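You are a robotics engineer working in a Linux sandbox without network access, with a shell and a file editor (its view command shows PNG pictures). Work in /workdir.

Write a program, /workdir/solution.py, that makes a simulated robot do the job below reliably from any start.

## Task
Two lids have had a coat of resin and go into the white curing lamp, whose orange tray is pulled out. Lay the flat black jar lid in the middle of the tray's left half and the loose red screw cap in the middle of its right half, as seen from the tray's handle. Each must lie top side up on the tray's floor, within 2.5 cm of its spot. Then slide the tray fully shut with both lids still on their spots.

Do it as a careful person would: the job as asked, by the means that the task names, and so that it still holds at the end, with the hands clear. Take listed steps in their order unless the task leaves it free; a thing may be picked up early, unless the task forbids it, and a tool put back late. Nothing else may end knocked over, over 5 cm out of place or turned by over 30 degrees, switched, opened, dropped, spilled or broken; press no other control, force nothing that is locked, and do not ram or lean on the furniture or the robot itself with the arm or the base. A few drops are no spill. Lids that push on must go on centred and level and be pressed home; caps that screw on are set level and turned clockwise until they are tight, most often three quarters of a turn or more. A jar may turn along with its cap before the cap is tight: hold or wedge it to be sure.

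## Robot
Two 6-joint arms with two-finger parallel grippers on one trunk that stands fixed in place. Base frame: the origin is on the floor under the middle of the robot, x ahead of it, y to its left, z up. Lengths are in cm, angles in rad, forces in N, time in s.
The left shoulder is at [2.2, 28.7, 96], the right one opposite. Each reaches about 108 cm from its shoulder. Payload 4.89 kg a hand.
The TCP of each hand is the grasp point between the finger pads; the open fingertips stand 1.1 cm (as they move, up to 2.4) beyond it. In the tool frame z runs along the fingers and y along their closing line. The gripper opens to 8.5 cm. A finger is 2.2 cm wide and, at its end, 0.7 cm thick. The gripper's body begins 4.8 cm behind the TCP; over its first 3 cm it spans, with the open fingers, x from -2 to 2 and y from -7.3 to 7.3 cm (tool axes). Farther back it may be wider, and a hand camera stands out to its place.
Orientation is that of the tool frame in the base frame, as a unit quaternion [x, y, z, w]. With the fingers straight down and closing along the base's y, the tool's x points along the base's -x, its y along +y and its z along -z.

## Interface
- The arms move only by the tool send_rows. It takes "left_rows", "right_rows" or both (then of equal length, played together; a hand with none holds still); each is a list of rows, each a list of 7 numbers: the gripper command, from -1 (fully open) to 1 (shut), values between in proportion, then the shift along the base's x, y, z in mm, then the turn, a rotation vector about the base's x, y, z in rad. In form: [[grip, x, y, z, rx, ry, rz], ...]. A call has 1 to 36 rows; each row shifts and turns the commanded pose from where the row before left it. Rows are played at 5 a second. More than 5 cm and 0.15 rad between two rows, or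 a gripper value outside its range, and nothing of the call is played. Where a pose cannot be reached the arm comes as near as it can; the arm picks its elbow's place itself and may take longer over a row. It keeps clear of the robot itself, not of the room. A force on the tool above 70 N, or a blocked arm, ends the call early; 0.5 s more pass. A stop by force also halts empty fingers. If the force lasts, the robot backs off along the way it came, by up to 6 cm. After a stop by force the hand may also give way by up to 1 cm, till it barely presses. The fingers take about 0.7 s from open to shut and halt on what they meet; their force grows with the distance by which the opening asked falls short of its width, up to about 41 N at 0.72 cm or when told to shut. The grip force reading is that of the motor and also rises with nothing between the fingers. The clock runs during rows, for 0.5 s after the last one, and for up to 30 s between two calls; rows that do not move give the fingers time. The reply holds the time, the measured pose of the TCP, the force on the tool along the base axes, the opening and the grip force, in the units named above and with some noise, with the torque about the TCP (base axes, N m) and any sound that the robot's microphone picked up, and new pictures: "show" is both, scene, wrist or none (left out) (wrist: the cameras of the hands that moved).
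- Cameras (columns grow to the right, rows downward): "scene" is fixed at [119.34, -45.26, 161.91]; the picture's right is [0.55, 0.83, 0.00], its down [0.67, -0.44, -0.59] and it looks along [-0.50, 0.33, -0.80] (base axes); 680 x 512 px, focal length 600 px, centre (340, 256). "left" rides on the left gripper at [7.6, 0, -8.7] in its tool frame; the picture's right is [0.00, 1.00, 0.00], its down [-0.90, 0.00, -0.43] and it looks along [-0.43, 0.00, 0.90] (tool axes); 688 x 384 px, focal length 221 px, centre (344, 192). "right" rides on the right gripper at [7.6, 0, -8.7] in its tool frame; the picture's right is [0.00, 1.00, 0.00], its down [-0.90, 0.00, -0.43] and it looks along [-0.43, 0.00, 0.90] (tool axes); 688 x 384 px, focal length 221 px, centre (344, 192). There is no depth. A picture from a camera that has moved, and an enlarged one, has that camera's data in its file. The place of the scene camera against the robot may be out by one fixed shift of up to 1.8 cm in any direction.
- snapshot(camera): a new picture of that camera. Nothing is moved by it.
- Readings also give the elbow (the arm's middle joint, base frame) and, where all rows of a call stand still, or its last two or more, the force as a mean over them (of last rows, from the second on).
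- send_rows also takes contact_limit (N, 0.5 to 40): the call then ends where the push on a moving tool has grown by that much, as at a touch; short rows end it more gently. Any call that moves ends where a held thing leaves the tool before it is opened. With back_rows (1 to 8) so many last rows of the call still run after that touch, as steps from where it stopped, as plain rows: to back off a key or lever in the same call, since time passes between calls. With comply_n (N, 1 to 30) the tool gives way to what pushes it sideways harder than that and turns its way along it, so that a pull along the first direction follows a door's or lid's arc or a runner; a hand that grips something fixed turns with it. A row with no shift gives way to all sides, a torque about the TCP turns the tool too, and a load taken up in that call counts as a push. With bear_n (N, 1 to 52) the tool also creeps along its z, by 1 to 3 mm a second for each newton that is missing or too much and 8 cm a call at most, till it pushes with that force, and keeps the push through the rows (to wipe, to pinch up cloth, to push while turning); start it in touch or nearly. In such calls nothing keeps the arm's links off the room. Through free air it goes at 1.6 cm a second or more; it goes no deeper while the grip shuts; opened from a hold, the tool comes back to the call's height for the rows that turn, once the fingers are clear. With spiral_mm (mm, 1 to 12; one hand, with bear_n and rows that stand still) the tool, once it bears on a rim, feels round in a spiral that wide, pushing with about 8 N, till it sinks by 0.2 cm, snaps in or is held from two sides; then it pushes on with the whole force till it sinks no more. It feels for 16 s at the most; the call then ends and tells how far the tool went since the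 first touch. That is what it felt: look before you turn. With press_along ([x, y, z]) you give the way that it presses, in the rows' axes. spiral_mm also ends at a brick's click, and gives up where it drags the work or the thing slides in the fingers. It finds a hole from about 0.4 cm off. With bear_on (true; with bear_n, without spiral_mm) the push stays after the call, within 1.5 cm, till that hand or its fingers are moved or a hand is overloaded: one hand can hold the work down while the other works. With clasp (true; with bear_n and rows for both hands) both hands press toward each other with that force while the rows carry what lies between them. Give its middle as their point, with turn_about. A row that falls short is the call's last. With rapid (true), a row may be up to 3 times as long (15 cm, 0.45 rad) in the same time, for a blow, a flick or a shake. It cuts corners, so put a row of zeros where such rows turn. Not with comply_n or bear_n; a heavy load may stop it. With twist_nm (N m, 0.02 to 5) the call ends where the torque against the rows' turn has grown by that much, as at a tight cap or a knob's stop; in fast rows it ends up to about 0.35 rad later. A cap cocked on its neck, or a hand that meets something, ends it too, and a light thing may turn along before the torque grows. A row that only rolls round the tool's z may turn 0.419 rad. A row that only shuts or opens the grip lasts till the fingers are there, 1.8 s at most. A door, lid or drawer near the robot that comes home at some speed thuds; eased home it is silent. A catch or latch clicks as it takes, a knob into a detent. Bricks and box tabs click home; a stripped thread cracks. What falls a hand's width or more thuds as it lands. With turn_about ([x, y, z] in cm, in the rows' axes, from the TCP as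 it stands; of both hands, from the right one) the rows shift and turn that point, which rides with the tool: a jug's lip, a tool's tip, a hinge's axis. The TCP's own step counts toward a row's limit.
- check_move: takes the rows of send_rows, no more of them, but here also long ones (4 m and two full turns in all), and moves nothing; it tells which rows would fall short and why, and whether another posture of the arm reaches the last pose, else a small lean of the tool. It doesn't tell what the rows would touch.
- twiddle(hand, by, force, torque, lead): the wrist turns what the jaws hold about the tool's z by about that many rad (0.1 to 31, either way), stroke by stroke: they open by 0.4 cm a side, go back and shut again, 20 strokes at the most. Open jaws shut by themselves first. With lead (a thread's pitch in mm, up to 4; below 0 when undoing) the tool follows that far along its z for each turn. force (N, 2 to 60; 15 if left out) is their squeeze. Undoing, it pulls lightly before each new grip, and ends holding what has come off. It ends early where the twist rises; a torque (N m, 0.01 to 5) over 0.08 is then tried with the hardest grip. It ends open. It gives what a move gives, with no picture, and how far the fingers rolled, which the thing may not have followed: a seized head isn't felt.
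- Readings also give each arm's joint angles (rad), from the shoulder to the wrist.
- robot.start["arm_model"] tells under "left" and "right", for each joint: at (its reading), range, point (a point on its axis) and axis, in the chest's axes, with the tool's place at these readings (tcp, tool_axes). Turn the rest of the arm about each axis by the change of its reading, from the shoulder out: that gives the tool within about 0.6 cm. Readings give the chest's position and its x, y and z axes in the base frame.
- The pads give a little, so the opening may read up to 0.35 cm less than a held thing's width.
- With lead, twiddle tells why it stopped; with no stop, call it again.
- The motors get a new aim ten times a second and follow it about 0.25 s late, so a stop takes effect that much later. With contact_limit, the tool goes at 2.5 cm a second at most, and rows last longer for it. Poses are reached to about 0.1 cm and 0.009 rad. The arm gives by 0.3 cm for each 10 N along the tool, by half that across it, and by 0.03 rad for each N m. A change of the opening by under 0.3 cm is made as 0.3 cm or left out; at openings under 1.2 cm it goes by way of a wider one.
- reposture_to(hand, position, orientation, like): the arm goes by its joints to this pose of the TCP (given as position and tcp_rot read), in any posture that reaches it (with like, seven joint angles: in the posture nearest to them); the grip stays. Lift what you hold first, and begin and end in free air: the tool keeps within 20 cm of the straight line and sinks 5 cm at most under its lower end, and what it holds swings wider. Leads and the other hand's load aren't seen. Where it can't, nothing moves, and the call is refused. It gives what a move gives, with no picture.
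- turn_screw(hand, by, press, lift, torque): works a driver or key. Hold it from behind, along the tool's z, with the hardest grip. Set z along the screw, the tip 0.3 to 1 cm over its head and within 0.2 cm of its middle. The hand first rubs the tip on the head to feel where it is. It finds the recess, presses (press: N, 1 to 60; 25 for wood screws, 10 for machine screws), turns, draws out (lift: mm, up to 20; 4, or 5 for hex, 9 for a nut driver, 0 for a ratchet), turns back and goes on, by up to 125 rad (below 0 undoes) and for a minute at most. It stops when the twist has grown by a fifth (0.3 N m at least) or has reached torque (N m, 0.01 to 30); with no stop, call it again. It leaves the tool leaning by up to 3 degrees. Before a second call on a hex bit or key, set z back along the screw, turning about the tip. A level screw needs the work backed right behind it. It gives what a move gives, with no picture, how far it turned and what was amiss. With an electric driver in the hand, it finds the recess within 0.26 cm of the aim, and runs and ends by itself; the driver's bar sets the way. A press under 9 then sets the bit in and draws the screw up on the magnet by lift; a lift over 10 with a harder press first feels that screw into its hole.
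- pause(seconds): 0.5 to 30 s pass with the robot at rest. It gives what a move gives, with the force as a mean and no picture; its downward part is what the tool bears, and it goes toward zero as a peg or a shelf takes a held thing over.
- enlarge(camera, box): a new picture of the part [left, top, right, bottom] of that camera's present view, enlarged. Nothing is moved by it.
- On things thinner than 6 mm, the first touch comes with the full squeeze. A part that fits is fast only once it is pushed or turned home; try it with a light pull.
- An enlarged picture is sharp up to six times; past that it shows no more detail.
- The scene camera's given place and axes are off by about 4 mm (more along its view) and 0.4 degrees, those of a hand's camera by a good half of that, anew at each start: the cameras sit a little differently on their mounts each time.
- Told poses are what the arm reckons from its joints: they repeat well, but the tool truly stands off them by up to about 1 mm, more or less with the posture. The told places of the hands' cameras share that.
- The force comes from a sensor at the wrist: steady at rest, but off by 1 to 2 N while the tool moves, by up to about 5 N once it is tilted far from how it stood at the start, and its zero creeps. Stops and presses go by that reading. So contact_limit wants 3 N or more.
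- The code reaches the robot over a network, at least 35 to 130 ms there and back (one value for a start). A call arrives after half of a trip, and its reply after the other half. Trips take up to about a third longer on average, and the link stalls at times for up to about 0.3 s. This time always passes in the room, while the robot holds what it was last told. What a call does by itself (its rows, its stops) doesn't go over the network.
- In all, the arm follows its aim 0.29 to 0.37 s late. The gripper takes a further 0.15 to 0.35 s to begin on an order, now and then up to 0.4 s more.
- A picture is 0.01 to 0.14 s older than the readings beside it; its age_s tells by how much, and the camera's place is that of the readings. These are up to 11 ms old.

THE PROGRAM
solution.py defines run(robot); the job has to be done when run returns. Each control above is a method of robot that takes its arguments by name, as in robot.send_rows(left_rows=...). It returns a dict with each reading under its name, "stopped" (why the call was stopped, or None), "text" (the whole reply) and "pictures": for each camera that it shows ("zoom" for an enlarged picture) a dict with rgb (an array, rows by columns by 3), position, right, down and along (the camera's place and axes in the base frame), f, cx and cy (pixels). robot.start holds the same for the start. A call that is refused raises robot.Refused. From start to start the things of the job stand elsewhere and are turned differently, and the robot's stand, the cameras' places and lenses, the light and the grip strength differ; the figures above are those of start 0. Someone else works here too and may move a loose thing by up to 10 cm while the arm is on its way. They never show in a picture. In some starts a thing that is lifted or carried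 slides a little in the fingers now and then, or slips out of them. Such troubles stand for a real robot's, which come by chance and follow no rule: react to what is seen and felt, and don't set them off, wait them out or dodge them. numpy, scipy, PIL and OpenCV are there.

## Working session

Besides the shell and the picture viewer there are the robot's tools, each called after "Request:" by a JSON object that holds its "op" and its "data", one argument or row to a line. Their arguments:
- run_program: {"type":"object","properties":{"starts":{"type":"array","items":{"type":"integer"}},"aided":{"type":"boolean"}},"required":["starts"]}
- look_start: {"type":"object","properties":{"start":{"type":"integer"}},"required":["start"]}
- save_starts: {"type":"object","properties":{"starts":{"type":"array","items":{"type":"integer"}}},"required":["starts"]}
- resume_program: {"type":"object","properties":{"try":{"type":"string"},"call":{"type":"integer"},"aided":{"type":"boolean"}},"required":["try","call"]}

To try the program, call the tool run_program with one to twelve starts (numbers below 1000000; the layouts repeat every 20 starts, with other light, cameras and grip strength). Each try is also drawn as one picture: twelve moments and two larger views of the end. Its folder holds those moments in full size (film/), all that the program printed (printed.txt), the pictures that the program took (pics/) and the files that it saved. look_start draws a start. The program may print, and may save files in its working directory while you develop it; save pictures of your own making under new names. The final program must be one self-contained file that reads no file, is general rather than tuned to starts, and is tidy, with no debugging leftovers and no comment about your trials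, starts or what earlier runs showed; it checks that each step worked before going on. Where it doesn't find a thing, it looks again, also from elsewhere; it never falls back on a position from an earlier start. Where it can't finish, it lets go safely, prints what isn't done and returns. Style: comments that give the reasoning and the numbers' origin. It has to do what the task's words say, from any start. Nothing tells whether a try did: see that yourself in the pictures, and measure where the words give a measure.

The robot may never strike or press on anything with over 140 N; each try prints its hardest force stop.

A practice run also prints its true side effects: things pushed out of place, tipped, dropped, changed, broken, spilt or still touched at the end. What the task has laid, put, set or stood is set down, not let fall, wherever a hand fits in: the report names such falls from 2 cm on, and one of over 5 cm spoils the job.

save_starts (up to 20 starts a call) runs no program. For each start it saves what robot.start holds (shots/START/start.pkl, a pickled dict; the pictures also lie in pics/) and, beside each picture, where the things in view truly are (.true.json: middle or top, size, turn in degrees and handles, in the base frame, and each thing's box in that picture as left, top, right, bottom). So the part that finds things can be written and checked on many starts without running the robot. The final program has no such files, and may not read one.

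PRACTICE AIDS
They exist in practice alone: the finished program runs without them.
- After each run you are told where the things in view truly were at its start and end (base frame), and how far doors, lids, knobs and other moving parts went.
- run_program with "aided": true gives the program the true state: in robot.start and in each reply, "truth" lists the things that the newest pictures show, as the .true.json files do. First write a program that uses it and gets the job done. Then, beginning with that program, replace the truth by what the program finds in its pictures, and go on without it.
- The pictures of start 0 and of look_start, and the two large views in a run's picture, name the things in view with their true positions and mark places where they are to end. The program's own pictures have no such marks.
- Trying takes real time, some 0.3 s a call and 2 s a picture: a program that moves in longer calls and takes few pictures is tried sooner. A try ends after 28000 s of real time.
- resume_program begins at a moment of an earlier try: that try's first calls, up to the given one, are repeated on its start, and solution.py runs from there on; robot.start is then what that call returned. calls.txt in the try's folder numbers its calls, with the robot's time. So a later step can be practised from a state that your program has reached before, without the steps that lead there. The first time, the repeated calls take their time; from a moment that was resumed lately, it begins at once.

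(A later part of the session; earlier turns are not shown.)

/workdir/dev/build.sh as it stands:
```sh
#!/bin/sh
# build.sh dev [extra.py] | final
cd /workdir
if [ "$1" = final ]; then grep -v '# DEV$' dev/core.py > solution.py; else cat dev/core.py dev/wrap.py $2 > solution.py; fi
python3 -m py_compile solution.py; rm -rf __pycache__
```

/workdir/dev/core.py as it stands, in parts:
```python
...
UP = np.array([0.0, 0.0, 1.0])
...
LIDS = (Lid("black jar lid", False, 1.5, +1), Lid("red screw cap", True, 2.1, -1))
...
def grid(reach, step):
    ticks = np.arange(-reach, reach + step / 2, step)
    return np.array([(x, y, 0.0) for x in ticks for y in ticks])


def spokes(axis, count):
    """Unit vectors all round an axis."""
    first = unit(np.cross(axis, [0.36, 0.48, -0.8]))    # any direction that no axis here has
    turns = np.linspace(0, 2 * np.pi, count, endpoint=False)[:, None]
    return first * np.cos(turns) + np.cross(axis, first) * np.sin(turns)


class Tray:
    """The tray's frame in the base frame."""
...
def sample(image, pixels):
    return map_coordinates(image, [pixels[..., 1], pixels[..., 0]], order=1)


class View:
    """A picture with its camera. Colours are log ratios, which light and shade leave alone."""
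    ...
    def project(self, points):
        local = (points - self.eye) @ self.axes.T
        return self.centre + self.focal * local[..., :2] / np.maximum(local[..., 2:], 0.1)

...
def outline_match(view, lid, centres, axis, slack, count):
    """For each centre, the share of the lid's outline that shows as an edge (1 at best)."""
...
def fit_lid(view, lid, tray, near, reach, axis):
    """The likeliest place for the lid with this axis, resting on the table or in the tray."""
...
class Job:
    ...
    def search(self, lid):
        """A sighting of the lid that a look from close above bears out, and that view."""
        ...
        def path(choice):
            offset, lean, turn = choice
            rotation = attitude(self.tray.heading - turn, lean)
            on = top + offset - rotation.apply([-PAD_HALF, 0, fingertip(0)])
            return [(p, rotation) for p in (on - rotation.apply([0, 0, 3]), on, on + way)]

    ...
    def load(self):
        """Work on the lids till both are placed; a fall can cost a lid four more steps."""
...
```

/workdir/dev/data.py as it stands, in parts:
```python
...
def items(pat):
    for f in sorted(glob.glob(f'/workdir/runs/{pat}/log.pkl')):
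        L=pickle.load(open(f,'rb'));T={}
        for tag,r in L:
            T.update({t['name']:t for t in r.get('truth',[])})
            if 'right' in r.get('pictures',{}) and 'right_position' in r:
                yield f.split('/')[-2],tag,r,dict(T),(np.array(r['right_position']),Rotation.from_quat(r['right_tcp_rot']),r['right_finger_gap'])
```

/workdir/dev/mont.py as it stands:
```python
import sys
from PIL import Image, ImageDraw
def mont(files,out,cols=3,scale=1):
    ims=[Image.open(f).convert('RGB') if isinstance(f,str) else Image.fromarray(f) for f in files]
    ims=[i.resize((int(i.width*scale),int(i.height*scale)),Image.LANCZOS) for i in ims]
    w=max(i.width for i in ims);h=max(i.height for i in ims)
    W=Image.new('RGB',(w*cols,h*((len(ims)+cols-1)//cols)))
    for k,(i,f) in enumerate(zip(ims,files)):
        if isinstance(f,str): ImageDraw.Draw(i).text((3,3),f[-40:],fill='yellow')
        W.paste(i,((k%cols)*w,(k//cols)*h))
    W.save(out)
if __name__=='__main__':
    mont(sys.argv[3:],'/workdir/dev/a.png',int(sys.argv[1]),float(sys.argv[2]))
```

```bash
cd /workdir; cat > dev/story.py <<'E'
import sys,glob,re
for d in sorted(glob.glob(f'/workdir/runs/{sys.argv[1]}*')):
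    print(d.split('/')[-1],end='');last=None
    for l in open(d+'/steps.txt'):
        w=None
        if '# BRING' in l: print('\n  ',re.sub(r' +',' ',l.split('BRING')[1].strip()),end=' :');last=None
        elif '# hollow' in l: w='h'+l.split()[-1]
        elif 'CHAOS' in l: w='CHAOS'
        elif 'WRONG' in l: w='WRONG'
        elif 'left the tool' in l and 'travel<carry<carry' not in l: w='SLIP'
        elif 'topple' in l: w='topple'
        elif '# draw' in l: w='draw'+re.sub(r' +',' ',l[l.rindex('['):].strip())
        elif 'turn_over' in l: w='turn'
        elif 'stopped' in l and not re.search('set_down|shut|move<draw|travel<carry<carry',l): w='STOP:'+l.split()[1]
        elif 'thud' in l and 'shut' in l: w='thud'
        elif 'short' in l or 'reach' in l: w='SHORT:'+l.split()[1]
        if w and w!=last: print(' '+w,end='');last=w
    print()
E
python3 dev/story.py 009; grep -h -A9 "# draw" runs/009*/steps.txt | cut -c1-200 | head -40
```

```text
009_start40
   bla [-16.9 6.8 0.6] 0 12.50 : h0.06 CHAOS
   bla [-18. -0.7 0.6] 180 12.50 : h0.19 WRONG turn
   bla [-17. 6.2 0.6] 0 12.50 : h0.03 CHAOS
   bla [-6.8 10.4 0.6] 180 12.50 : h0.12 WRONG turn
   bla [-16.9 7.8 0.6] 0 12.50 : h0.02 CHAOS
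   bla [5.3 5. 2.1] 180 12.50 : h0.08 WRONG draw[ 1.5 -3. 0. ]
   bla [5.9 3. 2.1] 180 11.43 : h0.08 WRONG turn
   bla [-17. 6.2 0.6] 0 11.43 : h-0.00 h0.01
   red [-14.8 -7.3 0.9] 0 11.44 : h-0.00 CHAOS h0.04
   red [-12.2 -6.8 0.9] 0 11.44 : h-0.00 CHAOS h0.02
   red [-9.9 -8. 0.9] 0 11.44 : h0.00 CHAOS h0.01
   red [ 8.7 -4.7 2.4] 180 11.43 : h0.05 WRONG draw[-1. 1. 0.] h0.02
   red [ 8.7 -4.8 2.4] 180 12.09 : h0.23 draw[-1. 1. 0.] h0.03
   red [ 8.3 -4.3 2.4] 180 12.50 : h0.31 turn h0.04
   red [-13. 0. 0.9] 0 12.49 : h-0.01 h0.05 h-0.06
009_start41
   bla [-17. 6.9 0.7] 0 12.50 : h0.04 CHAOS
   bla [-9.4 10.9 0.7] 0 12.50 : h0.04 CHAOS
   bla [-14.5 11.1 0.7] 0 12.50 : h0.04 CHAOS
   bla [-7.4 8.2 0.7] 0 12.50 : h0.06 h0.02
   red [-13.9 -7. 1. ] 0 12.50 : h-0.01 CHAOS h0.03
   red [ -8.3 -15.1 1. ] 180 12.50 : h0.15 WRONG turn h0.03
   red [-12.9 0.1 1. ] 0 12.50 : h0.01 CHAOS h0.03
   red [-10.3 0.5 1. ] 180 12.50 : h0.14 WRONG turn h0.02
   red [-13. 0.2 1. ] 0 12.50 : h0.02 CHAOS h0.02
   red [-8.2 2.2 1. ] 0 12.50 : h-0.00 h0.03 h-0.02
009_start42
   bla [-16.9 6.8 0.7] 0 12.50 : h0.03 CHAOS
   bla [-2.8 4.2 0.7] 0 12.50 : h0.04 draw[-4. 4. 0.]
   bla [-5.4 6.3 0.7] 0 12.50 : h0.05 CHAOS
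   bla [-3.3 7.5 0.7] 0 12.50 : h0.01 CHAOS
   bla [-3.4 7.6 0.7] 0 12.50 : h0.03 h0.02
   red [-13.8 -7.2 1. ] 0 12.49 : h0.03 CHAOS h-0.02
   red [-11.8 -10.9 1. ] 0 12.49 : h0.02 CHAOS h0.03
   red [-2.8 -4.7 1. ] 180 12.49 : h-0.03 WRONG draw[-4. -4. 0.] h0.02
   red [-5.7 -7.6 2.6] 90 12.49 : draw[-2.75 -2.16 0. ] topple h0.01
   red [-7.7 -8.9 1. ] 0 12.49 : h-0.03 CHAOS h0.04
   red [-3.8 -9.4 1. ] 0 12.49 : h0.00 h0.03 h-0.06
      # draw (array([ 0.74,  0.11, -0.  ]), 36, 0) [ 1.5 -3.   0. ]
245.7 open_to<draw<carry [83.79, -16.9, 102.11] gap 0.0 F[0.8, 0.3, 0.6] [([104.1, -11.9, 80.2], 180), ([85.0, -24.0, 79.0], 0), 12.5] 
248.7 move<travel<travel [102.58, -11.82, 88.06] gap 0.0 F[0.5, 0.5, 0.6] [([104.1, -11.9, 80.2], 180), ([85.0, -24.0, 79.0], 0), 12.5] 
251.5 move<draw<carry [104.27, -11.83, 84.27] gap 0.0 F[0.9, 0.6, 0.7] [([104.1, -11.9, 80.2], 180), ([85.0, -24.0, 79.0], 0), 12.5] 
256.1 move<draw<carry [104.27, -11.87, 82.31] gap 0.0 F[0.8, -0.2, 3.2] [([104.1, -11.9, 80.2], 180), ([85.0, -24.0, 79.0], 0), 12.5] 
259.9 move<shift<draw [105.78, -14.67, 82.31] gap 0.0 F[-0.1, 3.2, 4.1] [([105.8, -13.9, 80.2], 179), ([85.0, -24.0, 79.0], 0), 11.43] 
261.6 move<shift<draw [105.82, -14.84, 85.19] gap 0.0 F[1.0, 0.8, 0.3] [([105.8, -13.9, 80.2], 180), ([85.0, -24.0, 79.0], 0), 11.43] 
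263.4 move<travel<travel [105.8, -14.81, 89.16] gap 0.0 F[1.0, 0.8, 0.6] [([105.8, -13.9, 80.2], 180), ([85.0, -24.0, 79.0], 0), 11.43] 
265.4 open_to<draw<carry [105.8, -14.81, 89.15] gap 7.13 F[1.0, 0.9, 0.6] [([105.8, -13.9, 80.2], 180), ([85.0, -24.0, 79.0], 0), 11.43] 
268.0 move<travel<travel [90.75, -16.85, 92.2] gap 7.13 F[1.4, 0.8, 0.4] [([105.8, -13.9, 80.2], 180), ([85.0, -24.0, 79.0], 0), 11.43] 
--
      # draw (array([-0.45, -0.6 ,  0.  ]), 36, 8) [-1.  1.  0.]
453.6 open_to<draw<carry [84.9, -16.79, 102.1] gap 0.0 F[0.5, 0.5, 0.4] [([107.3, -13.0, 80.2], 0), ([108.5, -21.6, 80.5], 180), 11.43] 
456.8 move<travel<travel [105.7, -21.89, 88.56] gap 0.0 F[0.7, 0.3, 0.4] [([107.3, -13.0, 80.2], 0), ([108.5, -21.6, 80.5], 180), 11.43] 
459.5 move<draw<carry [107.45, -22.2, 84.97] gap 0.0 F[0.8, 0.1, 0.6] [([107.3, -13.0, 80.2], 0), ([108.5, -21.6, 80.5], 180), 11.43] 
465.3 move<draw<carry [107.49, -22.14, 82.29] gap 0.0 F[1.0, -0.1, 4.1] [([107.3, -13.0, 80.2], 0), ([108.5, -21.6, 80.5], 180), 11.42] 
467.5 move<shift<draw [106.46, -21.27, 82.29] gap 0.0 F[1.9, -1.6, 4.3] [([106.6, -13.0, 80.2], 0), ([107.9, -21.6, 80.5], 180), 12.08] 
469.3 move<shift<draw [106.42, -21.16, 85.04] gap 0.0 F[1.1, 0.2, 0.4] [([106.6, -13.0, 80.2], 0), ([107.9, -21.6, 80.5], 180), 12.09] 
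471.1 move<travel<travel [106.41, -21.16, 89.08] gap 0.0 F[1.2, 0.5, 0.7] [([106.6, -13.0, 80.2], 0), ([107.9, -21.6, 80.5], 180), 12.09] 
473.2 open_to<draw<carry [106.42, -21.16, 89.09] gap 7.13 F[1.3, 0.4, 0.6] [([106.6, -13.0, 80.2], 0), ([107.9, -21.6, 80.5], 180), 12.09] 
475.0 move<travel<travel [105.33, -16.89, 90.35] gap 7.13 F[0.8, -0.1, 0.7] [([106.6, -13.0, 80.2], 0), ([107.9, -21.6, 80.5], 180), 12.09] 
--
      # draw (array([-0.74, -0.11,  0.  ]), 32, 8) [-1.  1.  0.]
486.7 open_to<draw<carry [84.17, -16.6, 102.14] gap 0.0 F[0.8, 0.2, 0.6] [([106.6, -13.0, 80.2], 0), ([107.9, -21.6, 80.5], 180), 12.09] 
489.9 move<travel<travel [105.04, -21.36, 88.76] gap 0.0 F[0.8, 0.5, 0.8] [([106.6, -13.0, 80.2], 0), ([107.9, -21.6, 80.5], 180), 12.09] 
492.6 move<draw<carry [106.66, -21.52, 85.02] gap 0.0 F[0.8, 0.0, 0.8] [([106.6, -13.0, 80.2], 0), ([107.9, -21.6, 80.5], 180), 12.09] 
498.4 move<draw<carry [106.7, -21.53, 82.32] gap 0.0 F[0.3, 0.4, 4.1] [([106.6, -13.0, 80.2], 0), ([107.9, -21.6, 80.5], 180), 12.08] 
500.8 move<shift<draw [105.71, -20.74, 82.36] gap 0.0 F[2.5, -2.1, 4.5] [([106.2, -13.0, 80.2], 0), ([107.1, -21.2, 80.5], 178), 12.5] 
502.6 move<shift<draw [105.65, -20.54, 85.09] gap 0.0 F[1.0, 0.1, 0.4] [([106.2, -13.0, 80.2], 0), ([107.1, -21.2, 80.5], 180), 12.5] 
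504.4 move<travel<travel [105.61, -20.53, 89.11] gap 0.0 F[1.3, 0.2, 0.8] [([106.2, -13.0, 80.2], 0), ([107.1, -21.2, 80.5], 180), 12.5] 
506.4 open_to<draw<carry [105.61, -20.53, 89.1] gap 7.05 F[1.1, 0.2, 0.6] [([106.2, -13.0, 80.2], 0), ([107.1, -21.2, 80.5], 180), 12.5] 
508.2 move<travel<travel [104.66, -16.81, 90.32] gap 7.05 F[0.5, -0.1, 0.5] [([106.2, -13.0, 80.2], 0), ([107.1, -21.2, 80.5], 180), 12.5] 
--
      # draw (array([-1.2,  0.9,  0. ]), 40, 24) [-4.  4.  0.]
43.2 open_to<draw<carry [81.9, -7.92, 90.15] gap 0.0 F[1.5, 0.2, -1.3] [([91.1, -7.8, 78.7], 0), ([80.0, -19.0, 79.0], 0), 12.5] 
45.6 move<travel<travel [87.35, -5.87, 86.32] gap 0.0 F[1.3, -0.8, -0.7] [([91.1, -7.8, 78.7], 0), ([80.0, -19.0, 79.0], 0), 12.5] 
48.3 move<draw<carry [89.08, -6.61, 82.7] gap 0.0 F[1.3, -0.6, -0.9] [([91.1, -7.8, 78.7], 0), ([80.0, -19.0, 79.0], 0), 12.5] 
51.0 move<draw<carry [89.06, -6.61, 82.04] gap 0.0 F[1.2, -0.8, 0.2] [([91.1, -7.8, 78.7], 0), ([80.0, -19.0, 79.0], 0), 12.5] ['stopped in row 11 (right hand): the force on the tool changed by as muc
56.7 move<shift<draw [85.15, -2.7, 81.35] gap 0.0 F[1.9, -0.6, -0.9] [([88.5, -5.6, 78.7], 0), ([80.0, -19.0, 79.0], 0), 12.5] 
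58.4 move<shift<draw [85.15, -2.72, 84.32] gap 0.0 F[1.5, -0.4, -1.9] [([88.5, -5.6, 78.7], 0), ([80.0, -19.0, 79.0], 0), 12.5] 
```

```bash
cd /workdir && cat > dev/zooms.py <<'E'
import sys,glob,pickle,os
sys.path.insert(0,'/workdir/dev')
import core; from core import *
N=('jar lid','resin canister cap')
def zooms(pat):
    out=[]
    for d in sorted(glob.glob('/workdir/runs/'+pat)):
        if not os.path.exists(d+'/zooms.pkl'):
            Z=[]
            for k,(tag,r) in enumerate(pickle.load(open(d+'/log.pkl','rb'))):
                if 'hollow' in r:
                    i,c,m,o,h=r['hollow'];t=[t for t in r['truth'] if t['name']==N[i]][0]
                    Z.append(dict(run=d.split('/')[-1],k=k,i=i,c=c,shift=Rotation.from_quat(r['right_tcp_rot']).apply(m),o=o,h=h,pic=r['pictures']['zoom'],tilt=t['tilt'],true=np.array(t['centre'])))
            pickle.dump(Z,open(d+'/zooms.pkl','wb'))
        out+=pickle.load(open(d+'/zooms.pkl','rb'))
    return out
def sheet(Z,cols=8,size=210):
    from mont import mont
    mont([cv2.resize(np.uint8(255*(z['pic']['rgb']/255)**.6),(size,size),interpolation=cv2.INTER_AREA) for z in Z],'/workdir/dev/a.png',cols,1)
if __name__=='__main__':
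    Z=zooms(sys.argv[1]);print(len(Z),Z[0]['pic']['rgb'].shape,Z[0]['pic']['f'])
    sheet([z for z in Z if z['tilt']>90]+[z for z in Z if z['tilt']<90][::6],6,280)
E
python3 dev/zooms.py '009*'
```

```text
60 (384, 688, 3) 1101.9
```

View /workdir/dev/a.png

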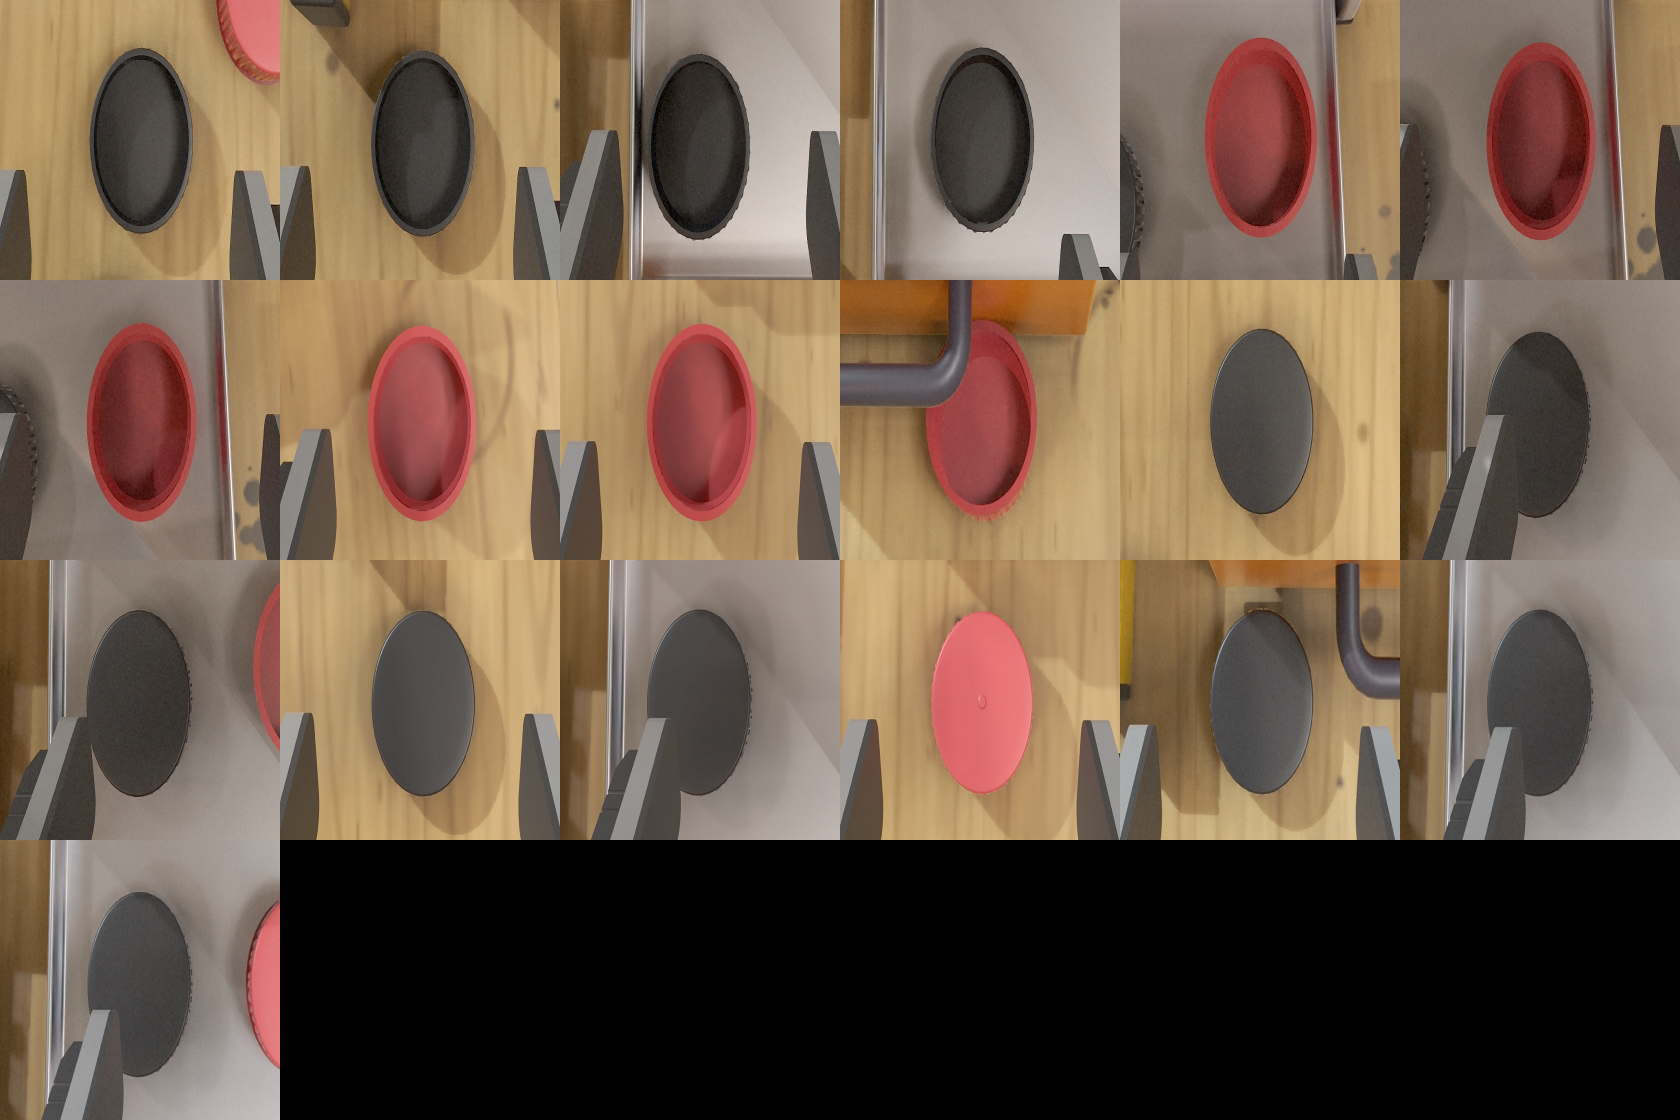

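```bash
cd /workdir && cat > dev/t13.py <<'E'
from zooms import *
np.set_printoptions(precision=2,suppress=True,linewidth=220)
Z=zooms(sys.argv[1])
R={}
for z in Z:
    lid=LIDS[z['i']];v=View(z['pic'],z['shift']);tray=Tray(z['o'],z['h'])
    c=fit_lid(v,lid,tray,z['c'],0.4,UP).centre
    tops=(c+UP*lid.height/2+grid(0.4,0.04))[:,None];out=spokes(UP,72)
    for name,(ro,ri) in {'2.33/2.13':(2.33,2.13),'2.3/2.14':(2.3,2.14),'2.36/2.16':(2.36,2.16),'2.3/2.1':(2.3,2.1)}.items():
        d=sample(v.light,v.project(tops+ro*out))-sample(v.light,v.project(tops+ri*out))
        for q in (50,35):
            s=np.percentile(d,q,axis=1)
            R.setdefault((name,q,z['i']),[[],[]])[z['tilt']>90].append(s.max())
    if z['tilt']>90 and len(sys.argv)>2:
        t=tops[s.argmax()];p=[np.median(sample(v.light,v.project(t+r*out))) for r in np.arange(1.9,2.7,.05)]
        print(z['i'],(t[0]-c)[:2],np.array(p)-p[4])
for k,(a,b) in sorted(R.items()): print(k,len(a),np.sort(a)[-4:],len(b),np.sort(b)[:5])
E
cd dev; python3 t13.py '009*' p
```

```text
0 [ 0.28 -0.4 ] [-0.07 -0.02  0.03  0.01  0.    0.03  0.    0.03  0.19  0.28  0.51  0.61  0.83  1.04  1.07  1.09  1.11]
0 [ 0.12 -0.2 ] [ 0.06  0.05  0.   -0.03  0.    0.03  0.05  0.1   0.16  0.27  0.49  0.66  0.76  0.8   0.85  1.05  1.15]
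0 [-0.32  0.16] [-0.39 -0.29 -0.16 -0.08  0.    0.04  0.11  0.17  0.29  0.41  0.5   0.61  0.78  0.86  1.03  1.42  1.41]
0 [-0.28 -0.12] [-0.08 -0.04 -0.    0.02  0.    0.04  0.09  0.12  0.12  0.18  0.26  0.54  0.64  0.91  1.3   1.46  1.65]
1 [-0.12  0.08] [ 0.14  0.1   0.11 -0.02  0.   -0.03  0.09  0.24  0.42  0.48  0.52  0.57  0.6   0.78  0.84  0.88  0.92]
1 [ 0.04 -0.08] [0.1  0.06 0.06 0.01 0.   0.14 0.28 0.35 0.47 0.6  0.79 0.86 0.86 0.82 0.89 1.11 1.33]
1 [0.12 0.04] [-0.01 -0.03 -0.03 -0.01  0.   -0.02  0.    0.09  0.32  0.43  0.5   0.56  0.64  0.87  0.93  0.97  1.04]
1 [0.12 0.04] [ 0.07  0.06  0.02  0.    0.   -0.    0.01  0.08  0.29  0.43  0.59  0.62  0.67  0.66  0.64  0.65  0.72]
1 [0.04 0.12] [-0.01 -0.02 -0.03  0.01  0.   -0.02  0.01  0.05  0.21  0.34  0.38  0.41  0.43  0.58  0.61  0.65  0.67]
1 [-0.24 -0.12] [ 0.08 -0.02 -0.02 -0.05  0.    0.15  0.2   0.3   0.36  0.36  0.34  0.36  0.39  0.37  0.36  0.37  0.44]
('2.3/2.1', 35, 0) 35 [0.07 0.07 0.08 0.09] 4 [0.03 0.03 0.05 0.05]
('2.3/2.1', 35, 1) 15 [0.01 0.01 0.02 0.02] 6 [0.08 0.11 0.24 0.24 0.28]
('2.3/2.1', 50, 0) 35 [0.13 0.14 0.15 0.18] 4 [0.38 0.44 0.73 0.77]
('2.3/2.1', 50, 1) 15 [0.04 0.04 0.04 0.05] 6 [0.17 0.29 0.34 0.35 0.37]
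('2.3/2.14', 35, 0) 35 [0.06 0.06 0.07 0.07] 4 [0.03 0.04 0.04 0.06]
('2.3/2.14', 35, 1) 15 [0.01 0.02 0.02 0.02] 6 [0.05 0.09 0.2  0.25 0.26]
('2.3/2.14', 50, 0) 35 [0.11 0.11 0.12 0.15] 4 [0.23 0.23 0.31 0.37]
('2.3/2.14', 50, 1) 15 [0.03 0.03 0.03 0.04] 6 [0.13 0.2  0.34 0.34 0.35]
('2.33/2.13', 35, 0) 35 [0.08 0.08 0.09 0.09] 4 [0.11 0.12 0.12 0.19]
('2.33/2.13', 35, 1) 15 [0.02 0.02 0.02 0.02] 6 [0.07 0.15 0.3  0.31 0.34]
('2.33/2.13', 50, 0) 35 [0.16 0.16 0.17 0.19] 4 [0.57 0.63 0.86 1.07]
('2.33/2.13', 50, 1) 15 [0.04 0.04 0.04 0.04] 6 [0.18 0.3  0.4  0.42 0.42]
('2.36/2.16', 35, 0) 35 [0.09 0.09 0.09 0.09] 4 [0.58 0.59 0.72 0.88]
('2.36/2.16', 35, 1) 15 [0.02 0.02 0.02 0.02] 6 [0.06 0.13 0.36 0.36 0.38]
('2.36/2.16', 50, 0) 35 [0.16 0.17 0.17 0.19] 4 [0.81 0.86 1.03 1.17]
('2.36/2.16', 50, 1) 15 [0.04 0.05 0.05 0.05] 6 [0.2  0.33 0.4  0.46 0.47]
```

```bash
cd /workdir && cat > dev/t14.py <<'E'
from zooms import *
from mont import mont
np.set_printoptions(precision=2,suppress=True,linewidth=220)
Z=zooms(sys.argv[1]);ims=[]
for z in [z for z in Z if z['tilt']>90]+[z for z in Z if z['tilt']<90][::9]:
    lid=LIDS[z['i']];v=View(z['pic'],z['shift']);tray=Tray(z['o'],z['h'])
    c0=fit_lid(v,lid,tray,z['c'],0.4,UP).centre
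    C=c0+grid(0.2,0.025)
    C=np.vstack([C+(v.eye-C)*k for k in np.arange(-.03,.031,.01)])
    c=C[outline_match(v,lid,C,UP,0.05,48).argmax()]
    out=spokes(UP,240);rs=np.arange(1.6,2.9,.01)
    P=np.array([sample(v.light,v.project(c+UP*lid.height/2+r*out)) for r in rs])
    p=np.median(P,axis=1);print(z['i'],z['tilt'],c-c0,p[40:100:4]-p[40])
    ims.append(np.dstack([np.uint8(np.clip((P-p[40])*128+100,0,255))]*3))
print(rs[40:100:4])
mont(ims,'a.png',4,1.7)
E
cd dev; python3 t14.py '009*'
```

```text
0 180 [0.03 0.02 0.  ] [ 0.   -0.03 -0.04 -0.07 -0.08 -0.3  -0.5  -0.48 -0.17  0.7   0.67  0.65  0.66  0.73  1.35]
0 180 [-0.08 -0.03  0.  ] [ 0.   -0.02 -0.05 -0.05 -0.07 -0.16 -0.41 -0.34 -0.05  0.67  0.66  0.66  0.65  0.74  1.25]
0 180 [0.08 0.05 0.  ] [ 0.   -0.04 -0.09 -0.14 -0.2  -0.29 -0.27 -0.31 -0.14  0.67  0.7   0.71  0.72  0.92  1.78]
0 180 [0.08 0.03 0.  ] [ 0.   -0.04 -0.12 -0.28 -0.36 -0.47 -0.5  -0.53 -0.14  0.45  0.44  0.43  0.4   0.79  1.58]
1 180 [-0.09  0.04  0.63] [ 0.    0.04 -0.03 -0.07 -0.08 -0.07  0.06  0.16  0.48  0.55  0.55  0.54  0.54  0.55  0.72]
1 180 [ 0.03 -0.02  0.64] [0.   0.02 0.12 0.22 0.25 0.29 0.34 0.27 0.77 0.82 0.81 0.8  0.81 0.82 0.99]
1 180 [-0.01 -0.03  0.63] [0.   0.02 0.04 0.09 0.2  0.26 0.27 0.25 0.66 0.74 0.72 0.73 0.73 0.75 1.02]
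1 180 [ 0.01 -0.    0.67] [ 0.   -0.01 -0.02  0.02  0.15  0.24  0.27  0.33  0.62  0.72  0.71  0.71  0.71  0.71  0.76]
1 180 [ 0.02 -0.03  0.67] [ 0.   -0.01  0.03  0.11  0.11  0.12  0.12  0.18  0.47  0.57  0.56  0.56  0.56  0.56  0.6 ]
1 180 [-0.09 -0.02  0.68] [ 0.   -0.   -0.03 -0.05 -0.05 -0.07 -0.08 -0.04  0.02  0.11  0.27  0.28  0.27  0.27  0.29]
0 0 [ 0.1 -0.1  0. ] [ 0.    0.02  0.02  0.   -0.01  0.   -0.    0.01  0.    0.01  0.01  0.09 -0.08  0.21  0.65]
1 0 [ 0.05  0.06 -0.45] [ 0.    0.01  0.01  0.   -0.   -0.01 -0.   -0.01 -0.01 -0.01 -0.02 -0.04 -0.18 -0.2  -0.16]
0 0 [ 0.15 -0.03  0.  ] [ 0.    0.    0.   -0.    0.   -0.   -0.   -0.   -0.    0.    0.    0.11  0.01  0.03  0.6 ]
0 0 [-0.1  -0.01 -0.21] [ 0.    0.01  0.02  0.01 -0.   -0.01 -0.01  0.    0.01  0.01  0.02  0.04  0.1  -0.1   0.36]
0 0 [ 0.05 -0.03  0.  ] [ 0.   -0.01 -0.01 -0.02  0.    0.    0.    0.01  0.01  0.02  0.03  0.1  -0.03  0.13  0.42]
1 0 [-0.02  0.11 -0.23] [ 0.   -0.   -0.    0.    0.    0.    0.01 -0.   -0.01 -0.01  0.01 -0.09 -0.23 -0.2  -0.19]
[2.   2.04 2.08 2.12 2.16 2.2  2.24 2.28 2.32 2.36 2.4  2.44 2.48 2.52 2.56]
```

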